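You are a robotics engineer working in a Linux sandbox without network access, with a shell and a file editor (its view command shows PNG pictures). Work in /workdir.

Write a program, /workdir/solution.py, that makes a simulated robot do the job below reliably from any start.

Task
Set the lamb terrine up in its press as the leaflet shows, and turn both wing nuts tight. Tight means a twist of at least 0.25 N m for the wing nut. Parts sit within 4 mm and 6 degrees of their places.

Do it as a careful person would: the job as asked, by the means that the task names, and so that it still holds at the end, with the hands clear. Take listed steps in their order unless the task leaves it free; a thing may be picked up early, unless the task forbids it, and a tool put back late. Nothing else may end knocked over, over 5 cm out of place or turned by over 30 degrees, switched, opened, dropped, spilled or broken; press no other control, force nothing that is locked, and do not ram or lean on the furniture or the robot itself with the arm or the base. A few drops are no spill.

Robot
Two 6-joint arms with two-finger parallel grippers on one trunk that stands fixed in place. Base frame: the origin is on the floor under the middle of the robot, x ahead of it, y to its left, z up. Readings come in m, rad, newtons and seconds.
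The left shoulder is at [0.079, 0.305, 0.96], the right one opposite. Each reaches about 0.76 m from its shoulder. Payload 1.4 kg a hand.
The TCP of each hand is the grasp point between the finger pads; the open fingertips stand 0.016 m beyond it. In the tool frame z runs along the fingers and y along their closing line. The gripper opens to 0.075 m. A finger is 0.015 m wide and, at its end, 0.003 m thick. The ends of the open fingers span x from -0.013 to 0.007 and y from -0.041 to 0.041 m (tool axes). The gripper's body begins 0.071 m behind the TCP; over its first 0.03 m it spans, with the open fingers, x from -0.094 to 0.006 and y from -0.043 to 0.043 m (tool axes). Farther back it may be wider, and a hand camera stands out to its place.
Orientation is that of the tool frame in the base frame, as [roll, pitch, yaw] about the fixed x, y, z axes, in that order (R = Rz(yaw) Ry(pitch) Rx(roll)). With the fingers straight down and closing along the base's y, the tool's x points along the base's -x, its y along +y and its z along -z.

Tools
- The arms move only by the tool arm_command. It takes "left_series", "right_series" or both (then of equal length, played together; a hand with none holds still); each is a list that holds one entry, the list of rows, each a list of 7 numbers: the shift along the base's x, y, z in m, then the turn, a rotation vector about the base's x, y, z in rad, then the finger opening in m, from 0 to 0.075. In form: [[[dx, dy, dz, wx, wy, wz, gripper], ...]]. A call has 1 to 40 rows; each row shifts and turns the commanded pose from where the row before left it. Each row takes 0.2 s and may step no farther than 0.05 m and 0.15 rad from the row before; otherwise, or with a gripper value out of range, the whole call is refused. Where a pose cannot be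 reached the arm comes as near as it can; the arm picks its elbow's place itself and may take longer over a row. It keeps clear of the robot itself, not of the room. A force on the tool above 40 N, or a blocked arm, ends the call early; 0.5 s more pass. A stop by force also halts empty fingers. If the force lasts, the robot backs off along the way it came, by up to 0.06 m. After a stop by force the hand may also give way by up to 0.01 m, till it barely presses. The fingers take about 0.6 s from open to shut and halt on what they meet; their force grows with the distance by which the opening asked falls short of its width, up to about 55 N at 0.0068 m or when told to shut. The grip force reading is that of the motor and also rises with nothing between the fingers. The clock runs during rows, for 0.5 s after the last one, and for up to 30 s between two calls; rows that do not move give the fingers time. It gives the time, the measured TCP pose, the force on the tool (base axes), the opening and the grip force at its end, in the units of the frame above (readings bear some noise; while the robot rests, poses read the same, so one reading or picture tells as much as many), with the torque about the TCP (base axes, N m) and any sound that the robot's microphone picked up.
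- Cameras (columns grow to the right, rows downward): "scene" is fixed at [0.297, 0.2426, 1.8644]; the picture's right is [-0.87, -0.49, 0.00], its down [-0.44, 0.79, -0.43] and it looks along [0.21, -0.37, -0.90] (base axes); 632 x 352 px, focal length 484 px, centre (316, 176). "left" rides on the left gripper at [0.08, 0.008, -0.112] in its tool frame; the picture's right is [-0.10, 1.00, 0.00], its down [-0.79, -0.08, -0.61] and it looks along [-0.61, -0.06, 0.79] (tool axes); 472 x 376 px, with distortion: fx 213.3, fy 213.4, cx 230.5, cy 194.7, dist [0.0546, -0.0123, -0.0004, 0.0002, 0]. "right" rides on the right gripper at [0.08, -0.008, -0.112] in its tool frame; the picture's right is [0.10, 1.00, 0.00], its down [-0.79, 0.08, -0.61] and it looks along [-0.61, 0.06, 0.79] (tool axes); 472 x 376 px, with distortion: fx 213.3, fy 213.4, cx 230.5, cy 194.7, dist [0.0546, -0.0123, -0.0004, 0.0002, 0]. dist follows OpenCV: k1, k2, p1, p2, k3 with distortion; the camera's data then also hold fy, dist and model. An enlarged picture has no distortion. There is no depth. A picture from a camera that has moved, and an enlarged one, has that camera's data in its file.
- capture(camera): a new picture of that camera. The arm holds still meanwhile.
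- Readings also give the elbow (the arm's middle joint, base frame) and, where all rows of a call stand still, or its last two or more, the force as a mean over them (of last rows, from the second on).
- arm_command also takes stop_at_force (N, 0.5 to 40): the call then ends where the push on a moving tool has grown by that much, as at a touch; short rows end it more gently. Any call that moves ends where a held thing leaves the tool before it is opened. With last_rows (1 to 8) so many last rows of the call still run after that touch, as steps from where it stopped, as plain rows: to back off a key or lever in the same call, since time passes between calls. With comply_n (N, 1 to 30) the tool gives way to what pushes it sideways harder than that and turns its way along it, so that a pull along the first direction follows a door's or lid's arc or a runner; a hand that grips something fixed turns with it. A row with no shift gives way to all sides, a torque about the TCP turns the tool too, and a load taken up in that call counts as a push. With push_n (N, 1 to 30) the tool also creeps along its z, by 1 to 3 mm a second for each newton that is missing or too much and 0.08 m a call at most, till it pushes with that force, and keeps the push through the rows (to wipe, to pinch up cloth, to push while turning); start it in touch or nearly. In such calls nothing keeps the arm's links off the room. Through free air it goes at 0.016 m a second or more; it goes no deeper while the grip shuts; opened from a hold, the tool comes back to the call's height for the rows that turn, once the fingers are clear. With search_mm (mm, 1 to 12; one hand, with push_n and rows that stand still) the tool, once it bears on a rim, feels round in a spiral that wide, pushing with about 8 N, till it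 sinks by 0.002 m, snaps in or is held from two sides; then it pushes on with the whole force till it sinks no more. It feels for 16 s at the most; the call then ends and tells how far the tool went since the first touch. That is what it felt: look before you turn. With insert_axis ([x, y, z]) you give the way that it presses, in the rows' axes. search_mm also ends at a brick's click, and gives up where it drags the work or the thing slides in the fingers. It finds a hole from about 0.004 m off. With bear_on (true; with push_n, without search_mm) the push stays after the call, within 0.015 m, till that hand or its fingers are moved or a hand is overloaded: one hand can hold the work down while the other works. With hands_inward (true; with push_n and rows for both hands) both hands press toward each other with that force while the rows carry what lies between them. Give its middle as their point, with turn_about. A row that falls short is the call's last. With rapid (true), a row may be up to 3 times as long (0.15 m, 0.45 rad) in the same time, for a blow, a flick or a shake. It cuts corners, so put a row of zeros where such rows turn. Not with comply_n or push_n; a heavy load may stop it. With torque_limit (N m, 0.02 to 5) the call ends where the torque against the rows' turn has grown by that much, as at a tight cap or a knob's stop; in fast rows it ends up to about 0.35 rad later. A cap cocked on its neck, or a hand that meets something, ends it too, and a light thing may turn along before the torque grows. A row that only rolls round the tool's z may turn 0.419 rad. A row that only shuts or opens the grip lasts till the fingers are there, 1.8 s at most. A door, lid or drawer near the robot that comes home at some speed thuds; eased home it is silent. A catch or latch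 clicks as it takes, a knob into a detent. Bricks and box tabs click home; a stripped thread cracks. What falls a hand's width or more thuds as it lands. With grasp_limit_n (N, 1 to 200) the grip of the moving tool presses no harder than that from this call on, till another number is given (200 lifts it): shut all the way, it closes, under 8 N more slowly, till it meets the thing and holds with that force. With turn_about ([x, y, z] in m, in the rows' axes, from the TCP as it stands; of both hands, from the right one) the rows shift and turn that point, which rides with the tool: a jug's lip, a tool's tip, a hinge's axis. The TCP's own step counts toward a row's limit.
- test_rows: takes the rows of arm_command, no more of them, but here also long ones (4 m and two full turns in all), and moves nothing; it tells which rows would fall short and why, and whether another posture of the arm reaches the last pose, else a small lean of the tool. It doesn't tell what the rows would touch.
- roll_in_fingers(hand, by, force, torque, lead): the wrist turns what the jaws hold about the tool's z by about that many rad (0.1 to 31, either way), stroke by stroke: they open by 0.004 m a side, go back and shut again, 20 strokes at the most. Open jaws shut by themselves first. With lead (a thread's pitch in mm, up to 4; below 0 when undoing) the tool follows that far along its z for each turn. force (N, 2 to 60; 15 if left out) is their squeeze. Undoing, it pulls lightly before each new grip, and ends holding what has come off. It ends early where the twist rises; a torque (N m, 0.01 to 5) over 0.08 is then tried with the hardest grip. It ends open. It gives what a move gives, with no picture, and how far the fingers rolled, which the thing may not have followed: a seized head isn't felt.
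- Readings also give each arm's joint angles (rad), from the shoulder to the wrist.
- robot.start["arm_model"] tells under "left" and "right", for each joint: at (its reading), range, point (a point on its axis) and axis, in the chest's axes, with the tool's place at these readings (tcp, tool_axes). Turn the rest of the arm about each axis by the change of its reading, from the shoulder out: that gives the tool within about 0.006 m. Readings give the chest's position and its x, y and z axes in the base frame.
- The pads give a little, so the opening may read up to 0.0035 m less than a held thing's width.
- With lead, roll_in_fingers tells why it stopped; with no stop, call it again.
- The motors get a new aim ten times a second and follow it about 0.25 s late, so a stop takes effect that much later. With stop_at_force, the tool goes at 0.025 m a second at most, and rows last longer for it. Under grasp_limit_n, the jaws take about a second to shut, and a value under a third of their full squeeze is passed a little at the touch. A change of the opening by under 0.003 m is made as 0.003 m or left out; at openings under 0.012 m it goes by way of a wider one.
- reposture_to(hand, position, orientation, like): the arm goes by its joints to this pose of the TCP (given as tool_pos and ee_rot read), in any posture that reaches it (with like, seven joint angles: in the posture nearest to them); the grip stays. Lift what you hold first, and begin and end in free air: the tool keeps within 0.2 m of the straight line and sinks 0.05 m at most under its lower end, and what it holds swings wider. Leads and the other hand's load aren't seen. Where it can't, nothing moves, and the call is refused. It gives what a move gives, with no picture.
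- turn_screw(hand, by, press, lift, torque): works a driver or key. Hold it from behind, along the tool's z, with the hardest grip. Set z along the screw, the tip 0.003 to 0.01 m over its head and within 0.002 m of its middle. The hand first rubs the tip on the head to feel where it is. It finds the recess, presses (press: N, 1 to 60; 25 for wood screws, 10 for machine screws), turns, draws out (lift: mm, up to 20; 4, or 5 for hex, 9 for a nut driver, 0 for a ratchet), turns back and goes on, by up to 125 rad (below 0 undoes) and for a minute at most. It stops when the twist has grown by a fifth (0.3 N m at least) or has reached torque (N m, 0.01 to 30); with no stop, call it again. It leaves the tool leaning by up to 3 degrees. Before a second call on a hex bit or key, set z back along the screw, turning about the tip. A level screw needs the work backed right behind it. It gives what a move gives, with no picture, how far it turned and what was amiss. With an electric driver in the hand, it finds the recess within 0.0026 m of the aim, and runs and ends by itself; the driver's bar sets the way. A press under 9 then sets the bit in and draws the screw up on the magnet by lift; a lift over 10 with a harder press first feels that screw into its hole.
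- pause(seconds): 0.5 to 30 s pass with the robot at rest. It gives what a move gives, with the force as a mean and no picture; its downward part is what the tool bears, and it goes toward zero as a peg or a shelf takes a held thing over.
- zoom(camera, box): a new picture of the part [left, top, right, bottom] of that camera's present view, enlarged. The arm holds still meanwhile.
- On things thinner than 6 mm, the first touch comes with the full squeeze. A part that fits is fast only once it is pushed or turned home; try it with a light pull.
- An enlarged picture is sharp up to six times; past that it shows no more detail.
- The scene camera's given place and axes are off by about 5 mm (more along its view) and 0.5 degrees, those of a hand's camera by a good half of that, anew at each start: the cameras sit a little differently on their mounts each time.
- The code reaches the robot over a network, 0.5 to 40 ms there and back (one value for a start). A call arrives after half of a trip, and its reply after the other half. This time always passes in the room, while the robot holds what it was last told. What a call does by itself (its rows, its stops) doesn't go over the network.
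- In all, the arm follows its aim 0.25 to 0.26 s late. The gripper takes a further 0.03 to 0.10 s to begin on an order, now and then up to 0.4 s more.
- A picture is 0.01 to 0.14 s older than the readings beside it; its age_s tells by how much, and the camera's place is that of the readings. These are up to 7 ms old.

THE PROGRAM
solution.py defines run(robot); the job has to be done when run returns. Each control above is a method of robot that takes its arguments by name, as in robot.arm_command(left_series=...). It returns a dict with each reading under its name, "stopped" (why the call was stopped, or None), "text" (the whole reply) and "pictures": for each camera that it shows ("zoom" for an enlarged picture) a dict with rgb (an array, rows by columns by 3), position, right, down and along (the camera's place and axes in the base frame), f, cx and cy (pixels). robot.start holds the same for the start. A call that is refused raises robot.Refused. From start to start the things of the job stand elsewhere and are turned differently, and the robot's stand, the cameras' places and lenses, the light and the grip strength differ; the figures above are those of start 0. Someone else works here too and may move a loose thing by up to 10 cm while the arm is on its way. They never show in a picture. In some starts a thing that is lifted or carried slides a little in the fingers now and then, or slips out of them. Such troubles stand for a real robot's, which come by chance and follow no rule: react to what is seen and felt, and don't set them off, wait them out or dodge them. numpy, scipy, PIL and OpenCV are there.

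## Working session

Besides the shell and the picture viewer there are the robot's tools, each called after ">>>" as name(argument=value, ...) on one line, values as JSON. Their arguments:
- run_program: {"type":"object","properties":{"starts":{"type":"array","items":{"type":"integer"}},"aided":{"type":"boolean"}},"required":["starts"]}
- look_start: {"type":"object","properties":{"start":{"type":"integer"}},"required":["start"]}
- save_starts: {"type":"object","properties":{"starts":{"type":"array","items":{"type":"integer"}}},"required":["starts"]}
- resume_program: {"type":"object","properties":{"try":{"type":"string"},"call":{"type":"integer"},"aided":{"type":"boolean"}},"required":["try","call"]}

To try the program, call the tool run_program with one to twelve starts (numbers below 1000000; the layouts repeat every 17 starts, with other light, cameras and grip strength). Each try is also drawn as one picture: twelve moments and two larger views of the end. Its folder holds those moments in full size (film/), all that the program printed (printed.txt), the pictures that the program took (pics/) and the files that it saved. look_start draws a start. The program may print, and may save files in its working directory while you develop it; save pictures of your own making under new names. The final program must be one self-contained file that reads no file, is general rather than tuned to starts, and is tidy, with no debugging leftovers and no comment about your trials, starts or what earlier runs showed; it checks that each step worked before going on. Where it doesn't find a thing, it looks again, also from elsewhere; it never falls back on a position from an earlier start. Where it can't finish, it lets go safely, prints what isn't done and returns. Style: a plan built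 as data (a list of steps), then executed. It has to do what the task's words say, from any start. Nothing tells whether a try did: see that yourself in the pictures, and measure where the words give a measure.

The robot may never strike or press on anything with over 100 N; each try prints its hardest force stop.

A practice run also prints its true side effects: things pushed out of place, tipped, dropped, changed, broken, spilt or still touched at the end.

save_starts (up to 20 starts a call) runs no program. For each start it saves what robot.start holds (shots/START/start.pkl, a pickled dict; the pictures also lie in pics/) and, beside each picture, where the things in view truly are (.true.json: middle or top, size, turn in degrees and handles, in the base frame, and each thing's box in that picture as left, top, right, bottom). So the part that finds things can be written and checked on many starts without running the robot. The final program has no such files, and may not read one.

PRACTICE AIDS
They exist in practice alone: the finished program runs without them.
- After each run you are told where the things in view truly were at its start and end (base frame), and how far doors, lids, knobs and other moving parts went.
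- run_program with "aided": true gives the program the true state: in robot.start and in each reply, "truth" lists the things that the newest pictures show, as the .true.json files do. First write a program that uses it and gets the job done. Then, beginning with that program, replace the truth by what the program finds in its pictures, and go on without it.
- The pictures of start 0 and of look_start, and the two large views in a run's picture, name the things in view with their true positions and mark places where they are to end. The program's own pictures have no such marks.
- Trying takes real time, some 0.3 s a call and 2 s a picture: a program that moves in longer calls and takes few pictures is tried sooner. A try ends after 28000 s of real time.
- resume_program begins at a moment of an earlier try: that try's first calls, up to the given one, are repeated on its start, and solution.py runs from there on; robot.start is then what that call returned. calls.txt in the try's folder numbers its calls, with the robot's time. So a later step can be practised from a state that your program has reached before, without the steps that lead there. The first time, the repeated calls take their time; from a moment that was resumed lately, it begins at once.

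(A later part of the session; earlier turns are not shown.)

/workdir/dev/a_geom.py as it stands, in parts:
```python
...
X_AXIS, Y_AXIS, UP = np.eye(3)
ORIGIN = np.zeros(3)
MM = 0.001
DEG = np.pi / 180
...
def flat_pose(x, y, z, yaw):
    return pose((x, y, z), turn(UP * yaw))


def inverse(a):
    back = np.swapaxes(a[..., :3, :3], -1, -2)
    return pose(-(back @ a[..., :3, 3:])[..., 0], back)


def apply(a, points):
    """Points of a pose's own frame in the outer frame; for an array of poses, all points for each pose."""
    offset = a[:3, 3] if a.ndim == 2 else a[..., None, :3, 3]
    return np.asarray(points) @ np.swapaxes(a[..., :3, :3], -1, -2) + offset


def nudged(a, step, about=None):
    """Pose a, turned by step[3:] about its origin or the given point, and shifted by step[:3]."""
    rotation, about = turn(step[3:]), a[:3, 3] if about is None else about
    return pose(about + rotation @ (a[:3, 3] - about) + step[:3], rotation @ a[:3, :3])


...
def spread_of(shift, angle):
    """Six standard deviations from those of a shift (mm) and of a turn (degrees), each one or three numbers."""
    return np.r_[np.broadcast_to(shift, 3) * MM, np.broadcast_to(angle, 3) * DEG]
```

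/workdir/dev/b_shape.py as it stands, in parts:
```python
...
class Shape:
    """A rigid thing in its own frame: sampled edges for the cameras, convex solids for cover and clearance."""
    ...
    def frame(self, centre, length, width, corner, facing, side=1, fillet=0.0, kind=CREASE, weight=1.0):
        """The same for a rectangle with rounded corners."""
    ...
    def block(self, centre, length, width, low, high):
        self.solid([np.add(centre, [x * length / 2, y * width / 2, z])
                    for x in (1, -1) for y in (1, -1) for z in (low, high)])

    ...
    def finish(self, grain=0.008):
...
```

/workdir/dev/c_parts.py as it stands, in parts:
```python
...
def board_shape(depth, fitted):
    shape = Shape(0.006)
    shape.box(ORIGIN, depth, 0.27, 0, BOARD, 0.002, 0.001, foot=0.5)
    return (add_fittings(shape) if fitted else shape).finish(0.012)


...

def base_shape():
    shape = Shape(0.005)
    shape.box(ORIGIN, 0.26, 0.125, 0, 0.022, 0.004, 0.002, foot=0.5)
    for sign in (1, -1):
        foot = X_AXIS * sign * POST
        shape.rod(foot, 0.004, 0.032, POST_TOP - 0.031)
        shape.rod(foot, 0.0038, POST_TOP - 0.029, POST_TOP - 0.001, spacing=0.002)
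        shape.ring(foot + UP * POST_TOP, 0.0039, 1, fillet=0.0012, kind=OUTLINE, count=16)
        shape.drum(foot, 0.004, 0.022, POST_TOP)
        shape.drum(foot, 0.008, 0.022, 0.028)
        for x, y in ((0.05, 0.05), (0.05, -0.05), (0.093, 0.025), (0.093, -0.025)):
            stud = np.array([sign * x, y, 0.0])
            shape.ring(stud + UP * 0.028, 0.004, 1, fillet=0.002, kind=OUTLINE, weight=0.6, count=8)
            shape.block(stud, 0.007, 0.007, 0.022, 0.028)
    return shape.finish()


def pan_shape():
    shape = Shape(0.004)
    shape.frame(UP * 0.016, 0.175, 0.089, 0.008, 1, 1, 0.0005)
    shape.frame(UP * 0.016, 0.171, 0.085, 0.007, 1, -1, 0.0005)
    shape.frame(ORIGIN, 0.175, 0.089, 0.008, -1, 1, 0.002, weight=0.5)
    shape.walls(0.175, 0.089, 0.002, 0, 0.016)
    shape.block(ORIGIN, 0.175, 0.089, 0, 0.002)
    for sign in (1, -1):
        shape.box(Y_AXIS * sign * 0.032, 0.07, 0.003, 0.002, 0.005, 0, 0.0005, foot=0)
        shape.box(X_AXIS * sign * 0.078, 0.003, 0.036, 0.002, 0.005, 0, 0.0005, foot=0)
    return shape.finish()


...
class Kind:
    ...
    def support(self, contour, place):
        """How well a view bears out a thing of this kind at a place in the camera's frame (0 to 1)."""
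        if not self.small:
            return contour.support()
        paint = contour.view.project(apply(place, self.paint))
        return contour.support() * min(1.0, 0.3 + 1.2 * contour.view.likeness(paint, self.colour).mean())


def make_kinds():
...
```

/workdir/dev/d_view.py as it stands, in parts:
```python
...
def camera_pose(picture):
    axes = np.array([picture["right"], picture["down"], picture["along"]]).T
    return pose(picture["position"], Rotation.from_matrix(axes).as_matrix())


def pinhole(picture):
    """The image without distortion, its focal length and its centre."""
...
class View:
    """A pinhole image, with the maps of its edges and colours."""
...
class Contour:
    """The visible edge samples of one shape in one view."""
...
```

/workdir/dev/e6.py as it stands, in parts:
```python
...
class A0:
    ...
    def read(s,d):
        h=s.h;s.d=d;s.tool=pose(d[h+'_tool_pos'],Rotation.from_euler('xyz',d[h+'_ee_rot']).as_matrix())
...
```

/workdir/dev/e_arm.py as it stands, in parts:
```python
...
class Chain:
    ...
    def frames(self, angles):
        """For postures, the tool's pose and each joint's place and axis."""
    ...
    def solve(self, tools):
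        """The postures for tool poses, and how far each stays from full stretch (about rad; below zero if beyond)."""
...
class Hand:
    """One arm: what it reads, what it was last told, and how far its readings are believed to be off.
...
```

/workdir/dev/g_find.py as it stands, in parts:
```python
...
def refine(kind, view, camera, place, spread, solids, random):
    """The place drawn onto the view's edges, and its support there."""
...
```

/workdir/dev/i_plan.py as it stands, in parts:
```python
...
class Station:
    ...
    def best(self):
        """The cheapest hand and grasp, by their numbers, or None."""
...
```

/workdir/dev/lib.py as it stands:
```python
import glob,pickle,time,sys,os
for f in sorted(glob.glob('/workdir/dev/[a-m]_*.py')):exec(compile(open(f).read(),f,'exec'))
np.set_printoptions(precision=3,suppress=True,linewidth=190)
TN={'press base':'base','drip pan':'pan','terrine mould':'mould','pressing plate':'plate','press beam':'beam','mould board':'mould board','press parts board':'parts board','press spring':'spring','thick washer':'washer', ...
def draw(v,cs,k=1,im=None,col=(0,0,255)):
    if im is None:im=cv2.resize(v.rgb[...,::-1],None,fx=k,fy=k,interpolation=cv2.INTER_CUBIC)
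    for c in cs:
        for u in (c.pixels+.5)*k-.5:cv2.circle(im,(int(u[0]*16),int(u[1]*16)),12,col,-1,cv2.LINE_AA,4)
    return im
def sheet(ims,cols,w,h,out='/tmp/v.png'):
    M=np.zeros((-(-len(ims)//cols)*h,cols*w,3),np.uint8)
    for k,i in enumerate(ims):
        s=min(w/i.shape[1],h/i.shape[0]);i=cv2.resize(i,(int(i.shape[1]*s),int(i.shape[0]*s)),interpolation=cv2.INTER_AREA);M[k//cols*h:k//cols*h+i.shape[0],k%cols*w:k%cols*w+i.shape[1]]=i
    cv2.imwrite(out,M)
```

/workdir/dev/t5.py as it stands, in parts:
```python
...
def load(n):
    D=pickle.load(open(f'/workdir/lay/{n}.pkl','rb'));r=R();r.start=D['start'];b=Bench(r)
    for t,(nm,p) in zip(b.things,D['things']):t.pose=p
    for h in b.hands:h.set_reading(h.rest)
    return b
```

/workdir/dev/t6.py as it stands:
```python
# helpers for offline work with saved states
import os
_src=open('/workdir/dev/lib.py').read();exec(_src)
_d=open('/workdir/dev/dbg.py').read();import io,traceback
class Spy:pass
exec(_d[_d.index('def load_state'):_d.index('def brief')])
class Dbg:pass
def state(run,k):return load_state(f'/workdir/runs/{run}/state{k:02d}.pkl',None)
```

```bash
cd /workdir/dev; export OMP_NUM_THREADS=1 OPENBLAS_NUM_THREADS=1; python - <<'E'
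exec(open('t6.py').read())
np.set_printoptions(precision=2,suppress=True,linewidth=200)
for r in ['010_start12','010_start3','010_start1']:
    b=state(r,99)[0];M=pickle.load(open(f'../runs/{r}/moves.pkl','rb'));L={}
    for m in M:
        if m['load']>.7 and np.abs(m['aim']-m['q']).max()>.01:
            h=b.hands[m['h']=='right'];h.load=1;T,pl,ax=h.chain.frames(m['q']);J=np.c_[np.cross(ax,T[:3,3]-pl),ax]
            w=np.linalg.solve(J,(m['aim']-m['q'])*Hand.STIFFNESS);L.setdefault(m['n'],[]).append(np.r_[w[2],T[2,3]])
    print(r,' '.join('%.0f(%.0f)'%(v[0][0]+v[1][0],v[0][1]*1e3) for v in L.values()))
E
python - <<'E'
exec(open('/workdir/dev/t6.py').read())
import json
from PIL import Image
K=make_kinds();rnd=np.random.default_rng(0)
for f,pl in (('004_start12/pics/009_right',flat_pose(.588,.052,.73,-87*DEG)),('004_start12/pics/018_left',flat_pose(.588,.052,.73,-87*DEG)),('004_start12/pics/004_right',flat_pose(.588,.052,.73,-87*DEG)),('004_start12/pics/014_left',flat_pose(.588,.052,.73,-87*DEG))):
    p=json.load(open(f'../runs/{f}.json'));p['rgb']=np.array(Image.open(f'../runs/{f}.png').convert('RGB'));v=View(*pinhole(p));cam=camera_pose(p)
    k=K['base'];best=max((refine(k,v,cam,pl,spread_of(14,3),[],rnd) for _ in range(4)),key=lambda x:x[1]);best=refine(k,v,cam,best[0],spread_of(2,.5),[],rnd)
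    out=[]
    for z in range(-1,7):
        s=Shape(.005);s.frame(UP*z*MM,.26,.125,.004,-1,1,.001);s.block(ORIGIN,.26,.125,z*MM,.022);s.finish()
        out.append(Contour(v,s,inverse(cam)@best[0],[]).support())
    print(f,'%.2f'%best[1],np.round(out,2))
E
```

```text
010_start12 24(849) 24(852) 23(858) 28(921) 23(930) 23(930) 20(928) 21(926) 20(926) 21(927) 21(926) 20(927) 20(929) 20(928) 21(929) 18(931) 15(873) 14(871) 17(871) 18(871) 3(859)
010_start3 25(847) 26(849) 24(858) 27(930) 24(936) 22(936) 22(935) 22(935) 22(935) 21(934) 22(933) 21(933) 22(935) 21(934) 20(934) 20(936) 21(936) 21(936) 22(936) 22(937) 23(937) -5(881) -12(876) -15(872) -1(867) 3(866) 5(866) -20(860)
010_start1 22(853) 23(854) 23(859) 24(903)
004_start12/pics/009_right 0.76 [0.75 0.81 0.83 0.77 0.44 0.48 0.46 0.43]
004_start12/pics/018_left 0.62 [0.39 0.33 0.36 0.14 0.16 0.15 0.17 0.15]
004_start12/pics/004_right 0.77 [0.56 0.78 0.71 0.72 0.39 0.31 0.3  0.34]
004_start12/pics/014_left 0.61 [0.63 0.66 0.37 0.24 0.25 0.23 0.23 0.21]
```

```bash
cd /workdir/dev; export OMP_NUM_THREADS=1 OPENBLAS_NUM_THREADS=1; python - <<'E'
exec(open('/workdir/dev/t6.py').read())
import json
from PIL import Image
s=open('c_parts.py').read();s=s[s.index('def base_shape'):s.index('def pan_shape')].replace('foot=0.5','foot=0');exec(s)
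K=make_kinds();rnd=np.random.default_rng(0);ims=[]
for f,pl in (('004_start12/pics/009_right',0),('004_start12/pics/007_right',0),('004_start12/pics/004_right',0),('004_start12/pics/014_left',0),('004_start12/pics/018_left',0),('010_start12/pics/097_zoom',0)):
    pl=flat_pose(.588,.052,.73,-87*DEG)
    p=json.load(open(f'../runs/{f}.json'));p['rgb']=np.array(Image.open(f'../runs/{f}.png').convert('RGB'));v=View(*pinhole(p));cam=camera_pose(p)
    k=K['base'];best=max((refine(k,v,cam,pl,spread_of(14,3),[],rnd) for _ in range(12)),key=lambda x:x[1]);best=refine(k,v,cam,best[0],spread_of(2,.5),[],rnd)
    cs=[Contour(v,k.shape,inverse(cam)@best[0],[])];out=[]
    for z in range(-1,7):
        s=Shape(.005);s.frame(UP*z*MM,.26,.125,.004,-1,1,.001);s.block(ORIGIN,.26,.125,z*MM,.022);s.finish()
        c=Contour(v,s,inverse(cam)@best[0],[]);out.append(c.support())
        if z in(0,4):cs.append(c)
    print(f,'%.2f'%best[1],np.round(out,2));v.rgb=(255*(v.rgb/255.)**.6).astype(np.uint8);ims.append(draw(v,cs,2.5)[::-1,::-1][380:])
sheet([ims[0],ims[2],ims[4],ims[5]],2,900,430)
E
```

```text
004_start12/pics/009_right 0.78 [0.41 0.61 0.44 0.41 0.35 0.42 0.36 0.36]
004_start12/pics/007_right 0.78 [0.48 0.57 0.54 0.51 0.35 0.38 0.38 0.4 ]
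004_start12/pics/004_right 0.75 [0.54 0.77 0.57 0.58 0.31 0.28 0.27 0.32]
004_start12/pics/014_left 0.62 [0.69 0.37 0.22 0.22 0.21 0.21 0.2  0.17]
004_start12/pics/018_left 0.61 [0.22 0.24 0.28 0.32 0.36 0.4  0.41 0.47]
010_start12/pics/097_zoom 0.84 [0.41 0.22 0.25 0.3  0.39 0.44 0.53 0.63]
```

View /tmp/v.png

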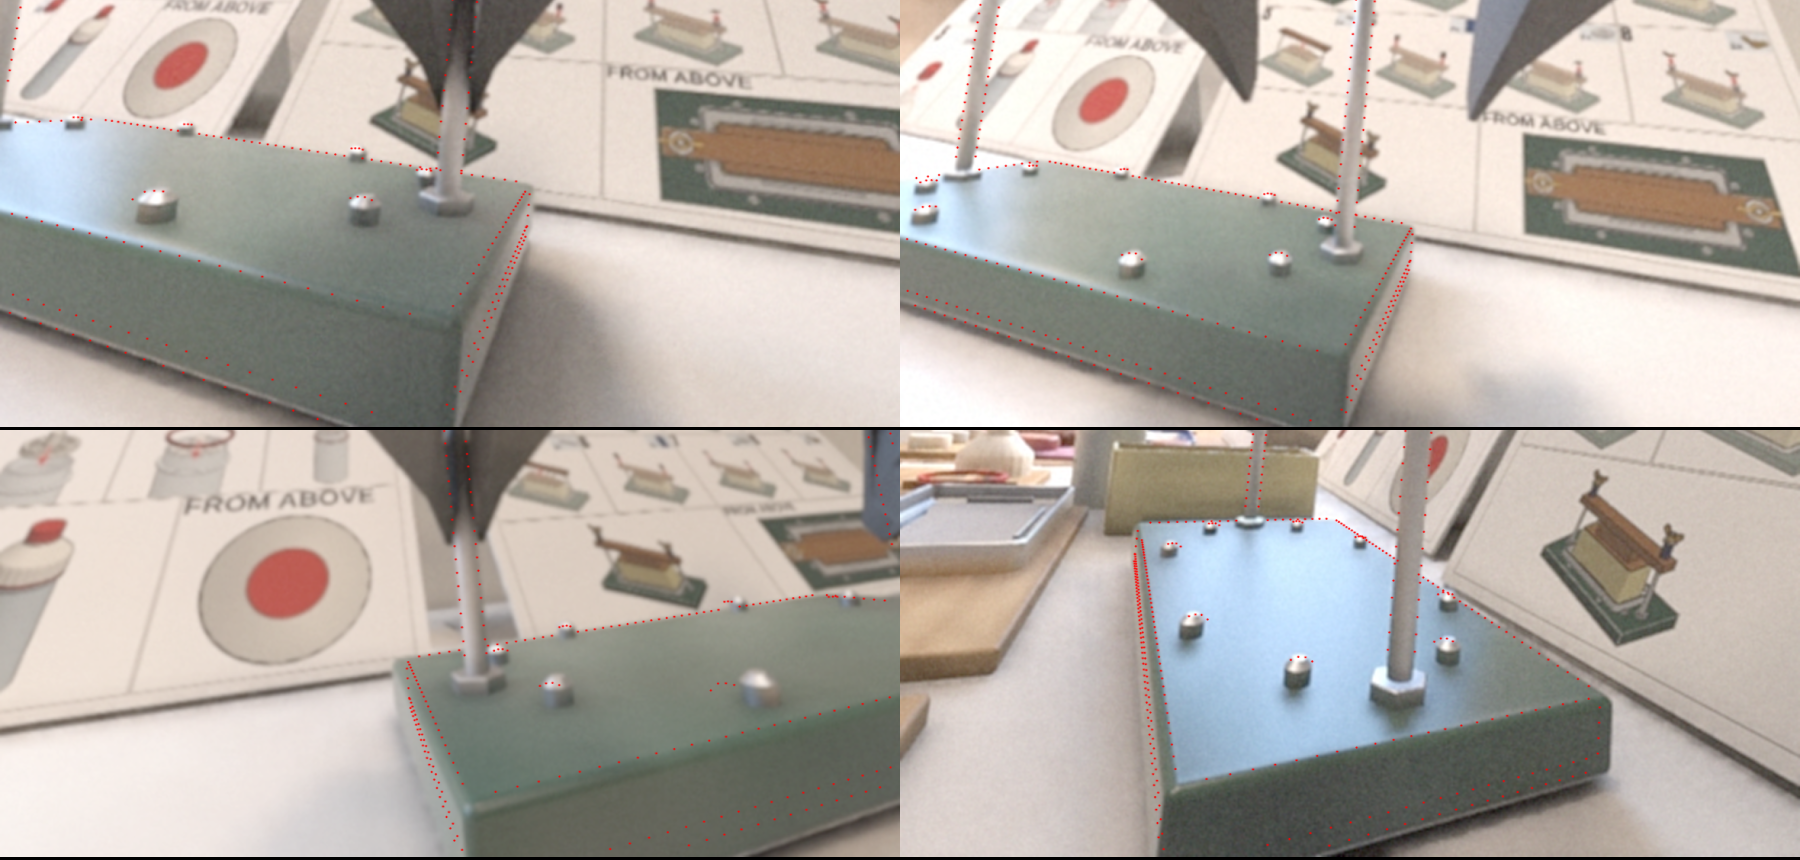

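```bash
cd /workdir/dev; cat > ../solution.py <<'E'
def run(robot):
    r=robot.capture(camera='scene')
    for t in r['truth']:
        if t['name'] in('press base','mould board','press parts board','drip pan'):print({k:v for k,v in t.items() if k!='box'})
E
python - <<'E'
import json
for s in (12,0):
  T=json.load(open(f'/workdir/shots/{s}/pics/000_scene.true.json'))
  print([k for k in T],[{k:v for k,v in t.items() if k!='box'} for t in T['things'] if 'board' in t['name']])
E
```

```text
['time_s', 'things'] [{'name': 'press parts board', 'centre': [0.365, -0.125, 0.743], 'size': [0.27, 0.2, 0.026], 'yaw': -90.0, 'tilt': 0, 'foot_top_z': [0.73, 0.756]}, {'name': 'drying board', 'centre': [0.337, 0.42, 0.739], 'size': [0.175, 0.165, 0.018], 'yaw': -90.0, 'tilt': 0, 'foot_top_z': [0.73, 0.748]}]
['time_s', 'things'] [{'name': 'drying board', 'centre': [0.487, 0.27, 0.739], 'size': [0.175, 0.165, 0.018], 'yaw': -90.0, 'tilt': 0, 'foot_top_z': [0.73, 0.748]}]
```

>>> resume_program(try="010_start12", call=119, aided=true)

```text
start 12: the program ran to its end; ended at 202 s after 1 calls; force stops 0; side effects: none; picture: runs/014_start12/film.png
truly, at the start (base frame, m): press base middle [0.582, 0.051, 0.816], turned 94.0 degrees; drip pan middle [0.42, 0.215, 0.748], turned -90.0 degrees; terrine mould middle [0.305, 0.22, 0.77], turned -90.0 degrees; pressing plate middle [0.365, 0.073, 0.758], turned 0.0 degrees; press beam middle [0.433, -0.125, 0.748], turned -90.0 degrees; press spring middle [0.422, 0.023, 0.745], turned 95.0 degrees; thick washer middle [0.365, -0.16, 0.749], turned 90.0 degrees; press spring middle [0.367, -0.016, 0.755], turned -99.0 degrees; thick washer middle [0.365, -0.22, 0.749], turned 90.0 degrees; wing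 nut middle [0.293, -0.1, 0.748], turned 151.0 degrees; wing nut middle [0.309, -0.243, 0.748], turned 124.0 degrees; spout cap middle [0.292, 0.46, 0.748], turned 90.0 degrees; shaker lid middle [0.377, 0.468, 0.766], turned 90.0 degrees; mixing wheel middle [0.292, 0.375, 0.754], turned 90.0 degrees; press parts board middle [0.365, -0.125, 0.743], turned -90.0 degrees; drying board middle [0.337, 0.42, 0.739], turned -90.0 degrees
truly, at the end (base frame, m): press base middle [0.28, 0.163, 0.824], turned 92.0 degrees; drip pan middle [0.42, 0.215, 0.748], turned -90.0 degrees; terrine mould middle [0.563, 0.279, 0.76], turned 4.0 degrees; pressing plate middle [0.504, -0.169, 0.748], turned 92.0 degrees; press beam middle [0.433, -0.125, 0.748], turned -90.0 degrees; press spring middle [0.422, 0.023, 0.745], turned 95.0 degrees; press spring middle [0.367, -0.016, 0.755], turned -99.0 degrees; thick washer middle [0.365, -0.22, 0.749], turned 90.0 degrees; wing nut middle [0.309, -0.243, 0.748], turned 124.0 degrees; mixing wheel middle [0.292, 0.375, 0.754], turned 90.0 degrees; sealing ring middle [0.377, 0.375, 0.75], turned 90.0 degrees; mould board middle [0.365, 0.175, 0.735], turned -90.0 degrees; drying board middle [0.337, 0.42, 0.739], turned -90.0 degrees; press parts board middle [0.365, -0.125, 0.743], turned -90.0 degrees; spout cap middle [0.292, 0.46, 0.748], turned 90.0 degrees; shaker lid middle [0.377, 0.468, 0.766], turned 90.0 degrees
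{'name': 'press base', 'centre': [0.28, 0.163, 0.824], 'size': [0.26, 0.125, 0.172], 'yaw': 92.0, 'tilt': 3, 'foot_top_z': [0.735, 0.913]}
{'name': 'drip pan', 'centre': [0.42, 0.215, 0.748], 'size': [0.175, 0.089, 0.016], 'yaw': -90.0, 'tilt': 0, 'foot_top_z': [0.74, 0.756]}
{'name': 'mould board', 'centre': [0.365, 0.175, 0.735], 'size': [0.27, 0.22, 0.01], 'yaw': -90.0, 'tilt': 0, 'foot_top_z': [0.73, 0.74]}
{'name': 'press parts board', 'centre': [0.365, -0.125, 0.743], 'size': [0.27, 0.2, 0.026], 'yaw': -90.0, 'tilt': 0, 'foot_top_z': [0.73, 0.756]}
```

```bash
cd /workdir/dev; export OMP_NUM_THREADS=1 OPENBLAS_NUM_THREADS=1; cat > /tmp/pick.py <<'E'
exec(open('/workdir/dev/t6.py').read())
import json
from PIL import Image
B={5:(.569,-.169,90),12:(.582,.051,94)}
out=[]
for r,s in (('005_start5',5),('010_start12',12),('003_start5',5),('004_start12',12)):
    T=[t for t in json.load(open(f'/workdir/shots/{s}/pics/000_scene.true.json'))['things'] if t['name']=='press base'][0];pl=flat_pose(*T['centre'][:2],.73,T['yaw']*DEG)
    for j in sorted(glob.glob(f'/workdir/runs/{r}/pics/*.json')):
        if 'true' in j or (r[:3]=='010' and int(os.path.basename(j)[:3])>105):continue
        p=json.load(open(j))
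        if p['position'][2]>1.3:continue
        w,h=Image.open(j[:-4]+'png').size;q=apply(inverse(camera_pose(p))@pl,[(x,y,.022) for x in(.13,-.13) for y in(.06,-.06)]+[(x,0,.172) for x in(.11,-.11)])
        u=q[:,:2]/q[:,2:]*p['f']+[p['cx'],p['cy']];ins=(q[:,2]>0)&(u>0).all(1)&(u<[w,h]).all(1)
        if ins.sum()>=4 and ins[4:].any() and p['f']/q[:,2].mean()>900:print(j[14:],ins.astype(int),'px/mm %.1f'%(p['f']/q[:,2].mean()/1e3),np.round(p['position'],2))
E
python /tmp/pick.py; cat dims.py | head -40
```

```text
005_start5/pics/119_zoom.json [1 1 0 1 1 1] px/mm 0.9 [0.27 0.34 0.96]
010_start12/pics/092_zoom.json [0 1 1 1 1 1] px/mm 1.3 [0.47 0.29 0.9 ]
010_start12/pics/093_zoom.json [0 1 1 1 1 1] px/mm 1.0 [0.47 0.29 0.9 ]
010_start12/pics/095_zoom.json [1 1 1 1 1 1] px/mm 1.2 [ 0.52 -0.22  0.84]
010_start12/pics/096_zoom.json [1 1 1 1 1 1] px/mm 1.1 [ 0.52 -0.22  0.84]
010_start12/pics/097_zoom.json [1 1 1 1 1 1] px/mm 1.2 [ 0.52 -0.22  0.84]
010_start12/pics/099_zoom.json [0 1 1 1 1 1] px/mm 1.4 [0.49 0.28 0.87]
010_start12/pics/100_zoom.json [1 1 0 0 1 1] px/mm 1.5 [ 0.54 -0.18  0.82]
004_start12/pics/004_right.json [0 1 1 1 1 1] px/mm 1.0 [ 0.42 -0.12  0.82]
004_start12/pics/007_right.json [0 1 1 1 1 1] px/mm 1.3 [ 0.46 -0.1   0.79]
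004_start12/pics/009_right.json [0 1 1 1 1 1] px/mm 1.3 [ 0.46 -0.11  0.79]
004_start12/pics/014_left.json [1 1 0 1 1 1] px/mm 1.0 [0.4  0.2  0.82]
004_start12/pics/016_left.json [1 1 0 1 1 1] px/mm 1.2 [0.44 0.19 0.79]
004_start12/pics/018_left.json [1 1 0 1 1 1] px/mm 1.3 [0.44 0.19 0.79]
from types import SimpleNamespace as NS
ORIGIN=np.zeros(3)
DIM=dict(
 mould_board=dict(L=.27,W=.22,H=.01,f=.001),
 parts_board=dict(L=.27,W=.2,H=.01,f=.001),
 base=dict(L=.26,W=.125,H=.022,f=.002,c=.004,post=.11,pr=.004,top=.172,sx1=.05,sy1=.0495,sx2=.0925,sy2=.024,sr=.0035,sh=.005),
 pan=dict(L=.175,W=.089,H=.016,c=.008,t=.002,f=.0005,bl=.175,bw=.089,rx=.079,ry=.032,rl=.035,rs=.02,rz=.005,rw=.003),
 mould=dict(L=.15,W=.058,H=.06,c=.005,t=.003,f=.001,fill=.05),
 plate=dict(L=.142,W=.05,T=.008,bl=.1,bw=.022,H=.036,f=.001),
 beam=dict(L=.25,W=.03,H=.016,hole=.11,hr=.0047),
)
def build(name,d):
    d=NS(**d)
    if name.endswith('board'):
        s=Shape(.006);s.box(ORIGIN,d.L,d.W,0,d.H,.002,d.f,foot=.5)
    if name=='base':
        s=Shape(.005);s.box(ORIGIN,d.L,d.W,0,d.H,d.c,d.f,foot=.5)
        for a in(1,-1):
            c=X_AXIS*a*d.post
            s.rod(c,d.pr,d.H+.008,d.top-.002);s.drum(c,d.pr,d.H,d.top);s.ring(c+UP*d.top,d.pr,1,fillet=.001,kind=OUTLINE,count=12)
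            for b in(1,-1):
                for x,y in((d.sx1,d.sy1),(d.sx2,d.sy2)):
                    c=np.array([a*x,b*y,0]);s.ring(c+UP*(d.H+d.sh),d.sr,1,fillet=.001,kind=OUTLINE,count=8);s.rod(c,d.sr,d.H,d.H+d.sh-.001)
    if name=='pan':
        s=Shape(.004);s.frame(UP*d.H,d.L,d.W,d.c,1,1,d.f);s.frame(UP*d.H,d.L-2*d.t,d.W-2*d.t,d.c,1,-1,d.f)
        s.frame(ORIGIN,d.bl,d.bw,d.c,-1,1,.002,weight=.5);s.walls(d.L,d.W,d.t,0,d.H);s.block(ORIGIN,d.L,d.W,0,.002)
        for a in(1,-1):
            s.box([0,a*d.ry,0],2*d.rl,d.rw,.002,d.rz,0,.0005,foot=0);s.box([a*d.rx,0,0],d.rw,2*d.rs,.002,d.rz,0,.0005,foot=0)
    if name=='mould':
        s=Shape(.004);s.box(ORIGIN,d.L,d.W,0,d.H,d.c,d.f,foot=.5,solid=False);s.frame(UP*d.H,d.L-2*d.t,d.W-2*d.t,d.c,1,-1,d.f*.5)
        s.frame(UP*d.fill,d.L-2*d.t,d.W-2*d.t,d.c,1,-1,0,INNER);s.walls(d.L,d.W,d.t,0,d.H);s.block(ORIGIN,d.L,d.W,0,d.fill)
    if name=='plate':
        s=Shape(.004);s.box(ORIGIN,d.L,d.W,0,d.T,.002,d.f,foot=.7);s.box(ORIGIN,d.bl,d.bw,d.T,d.H,.002,d.f,foot=0)
        s.frame(UP*d.T,d.bl,d.bw,.002,1,1,0,INNER,.7)
    if name=='beam':
        s=Shape(.004);s.box(ORIGIN,d.L,d.W,0,d.H,foot=.7)
        for a in(1,-1): s.ring(np.array([a*d.hole,0,d.H]),d.hr,1,0,count=16)
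    return s.finish()
```

```bash
cd /workdir/dev; python - <<'E'
import cv2,numpy as np
ims=[]
for f in ['010_start12/pics/097_zoom','004_start12/pics/004_right']:
    i=cv2.imread('../runs/'+f+'.png');i=(255*(i/255.)**.7).astype(np.uint8)
    i=cv2.resize(i,None,fx=3,fy=3,interpolation=cv2.INTER_CUBIC)
    ims.append(i)
cv2.imwrite('/tmp/v1.png',ims[0]);cv2.imwrite('/tmp/v2.png',ims[1])
E
```

```text
(no output)
```

View /tmp/v1.png

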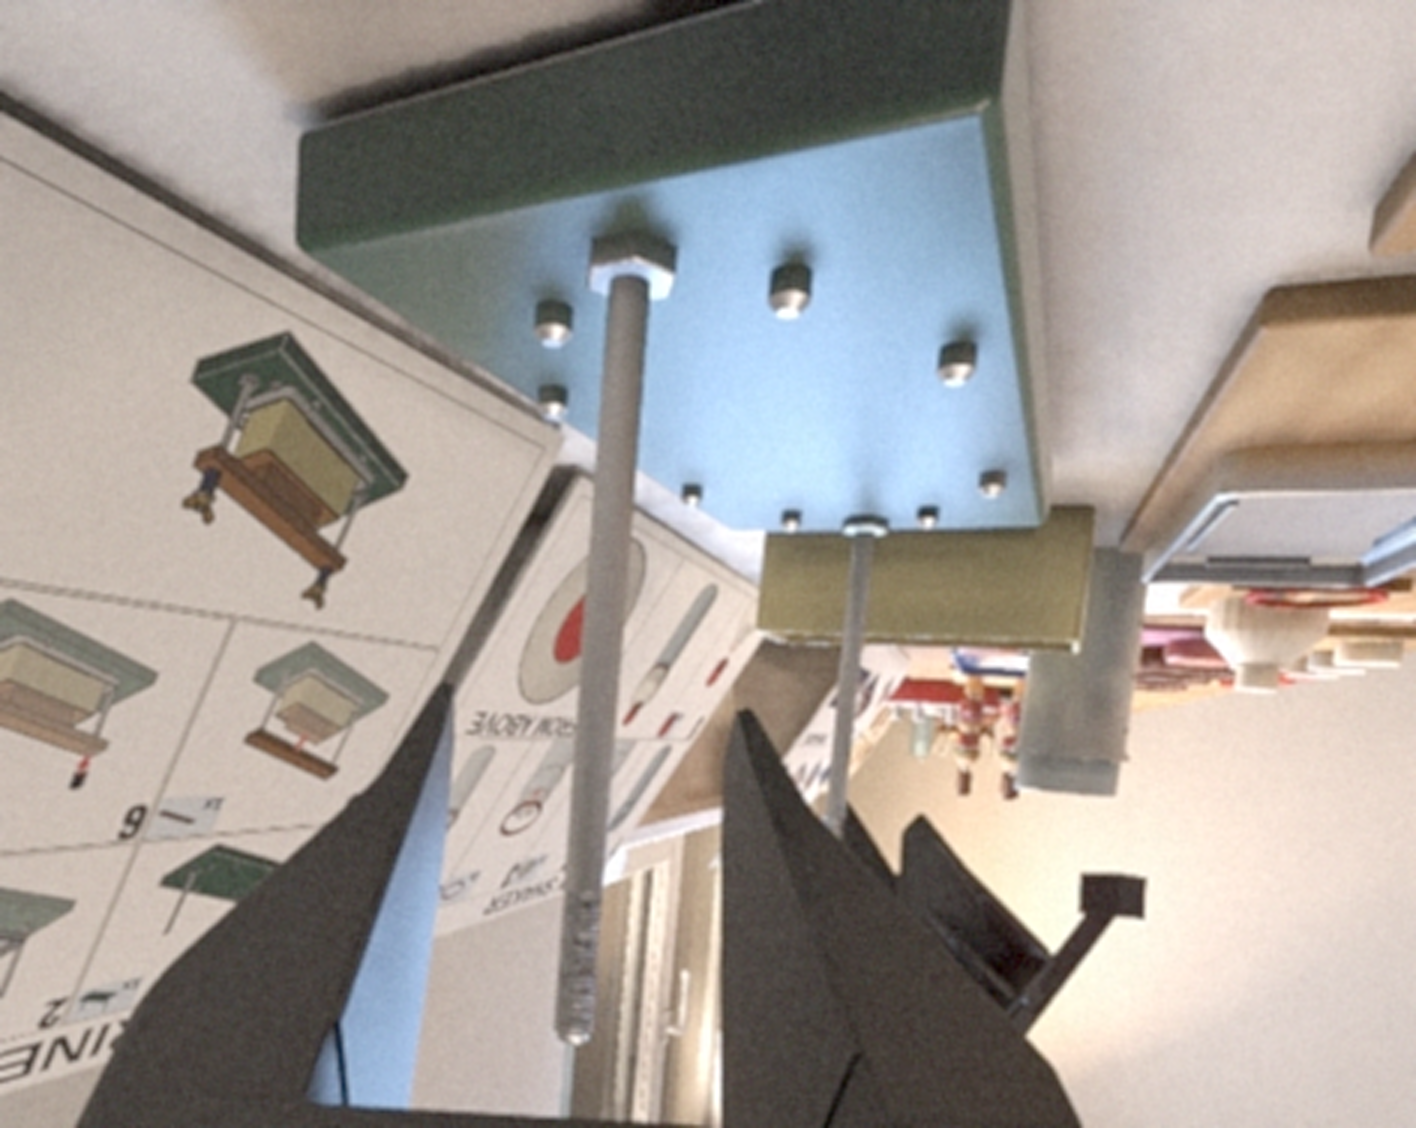

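```bash
cd /workdir/dev; export OMP_NUM_THREADS=1 OPENBLAS_NUM_THREADS=1; cat > /tmp/fitb.py <<'E'
exec(open('/workdir/dev/t6.py').read())
import json
from scipy.optimize import least_squares
np.set_printoptions(precision=1,suppress=True,linewidth=200)
p=json.load(open('/workdir/runs/010_start12/pics/097_zoom.json'))
def pts(v):
    a,b,c,d,h,top,bot,post,hx=v
    P=[((c,d,h),(553,337)),((c,-d,h),(790,309)),((a,b,h),(552,413)),((a,-b,h),(955,378)),((-a,b,h),(692,501)),((-a,-b,h),(992,493)),((-c,d,h),(791,527)),((-c,-d,h),(927,524)),
     ((c+3.3,d,0),(554,301)),((c+3.3,-d,0),(792,262)),((a+3.3,-b,0),(959,341)),
     ((post,0,top),(574,1041)),((post,0,hx),(630,284)),((-post,0,hx),(864,531)),
     ((128.5,62,-1.2),(298,244)),((128.5,62,bot+1),(300,136)),((129,-61.5,-1.2),(998,99)),((-129,-62,-.7),(1046,522)),((-129,61.5,0),(737,530))]
    return np.array([x[0] for x in P])*MM,np.array([x[1] for x in P],float)
T0=inverse(camera_pose(p))@flat_pose(.582,.051,.752,-86*DEG)
def res(x):
    X,U=pts(x[6:]);q=apply(nudged(T0,x[:6]*.01),X);return ((q[:,:2]/q[:,2:]*p['f']+[p['cx'],p['cy']])*3-U).ravel()
r=least_squares(res,np.r_[np.zeros(6),50,50,93,25,6,150,-22,110,5]);print('a b c d h top bot post hx',r.x[6:]);print(r.fun.reshape(-1,2).T);print(np.sqrt(np.diag(np.linalg.inv(r.jac.T@r.jac)))[6:]*2.5)
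E
python /tmp/fitb.py
```

```text
a b c d h top bot post hx [ 50.4  49.4  92.7  25.    6.4 147.5 -21.5 108.9   5.6]
[[ 2.4  1.1  1.4  1.7  0.7 -0.3  0.4  0.3 -4.3 -2.2 -0.2 -1.4  1.7  1.8 -0.6  1.6 -0.1 -0.5 -4.3]
 [ 1.7  0.2 -0.9 -0.   1.2 -0.4 -1.2 -0.8 -1.6  2.1 -0.7 -0.1  0.1  0.3  0.9  0.1 -1.3  0.4 -0.2]]
[0.7 0.3 0.5 0.3 0.3 0.8 0.5 0.9 0.5]
```

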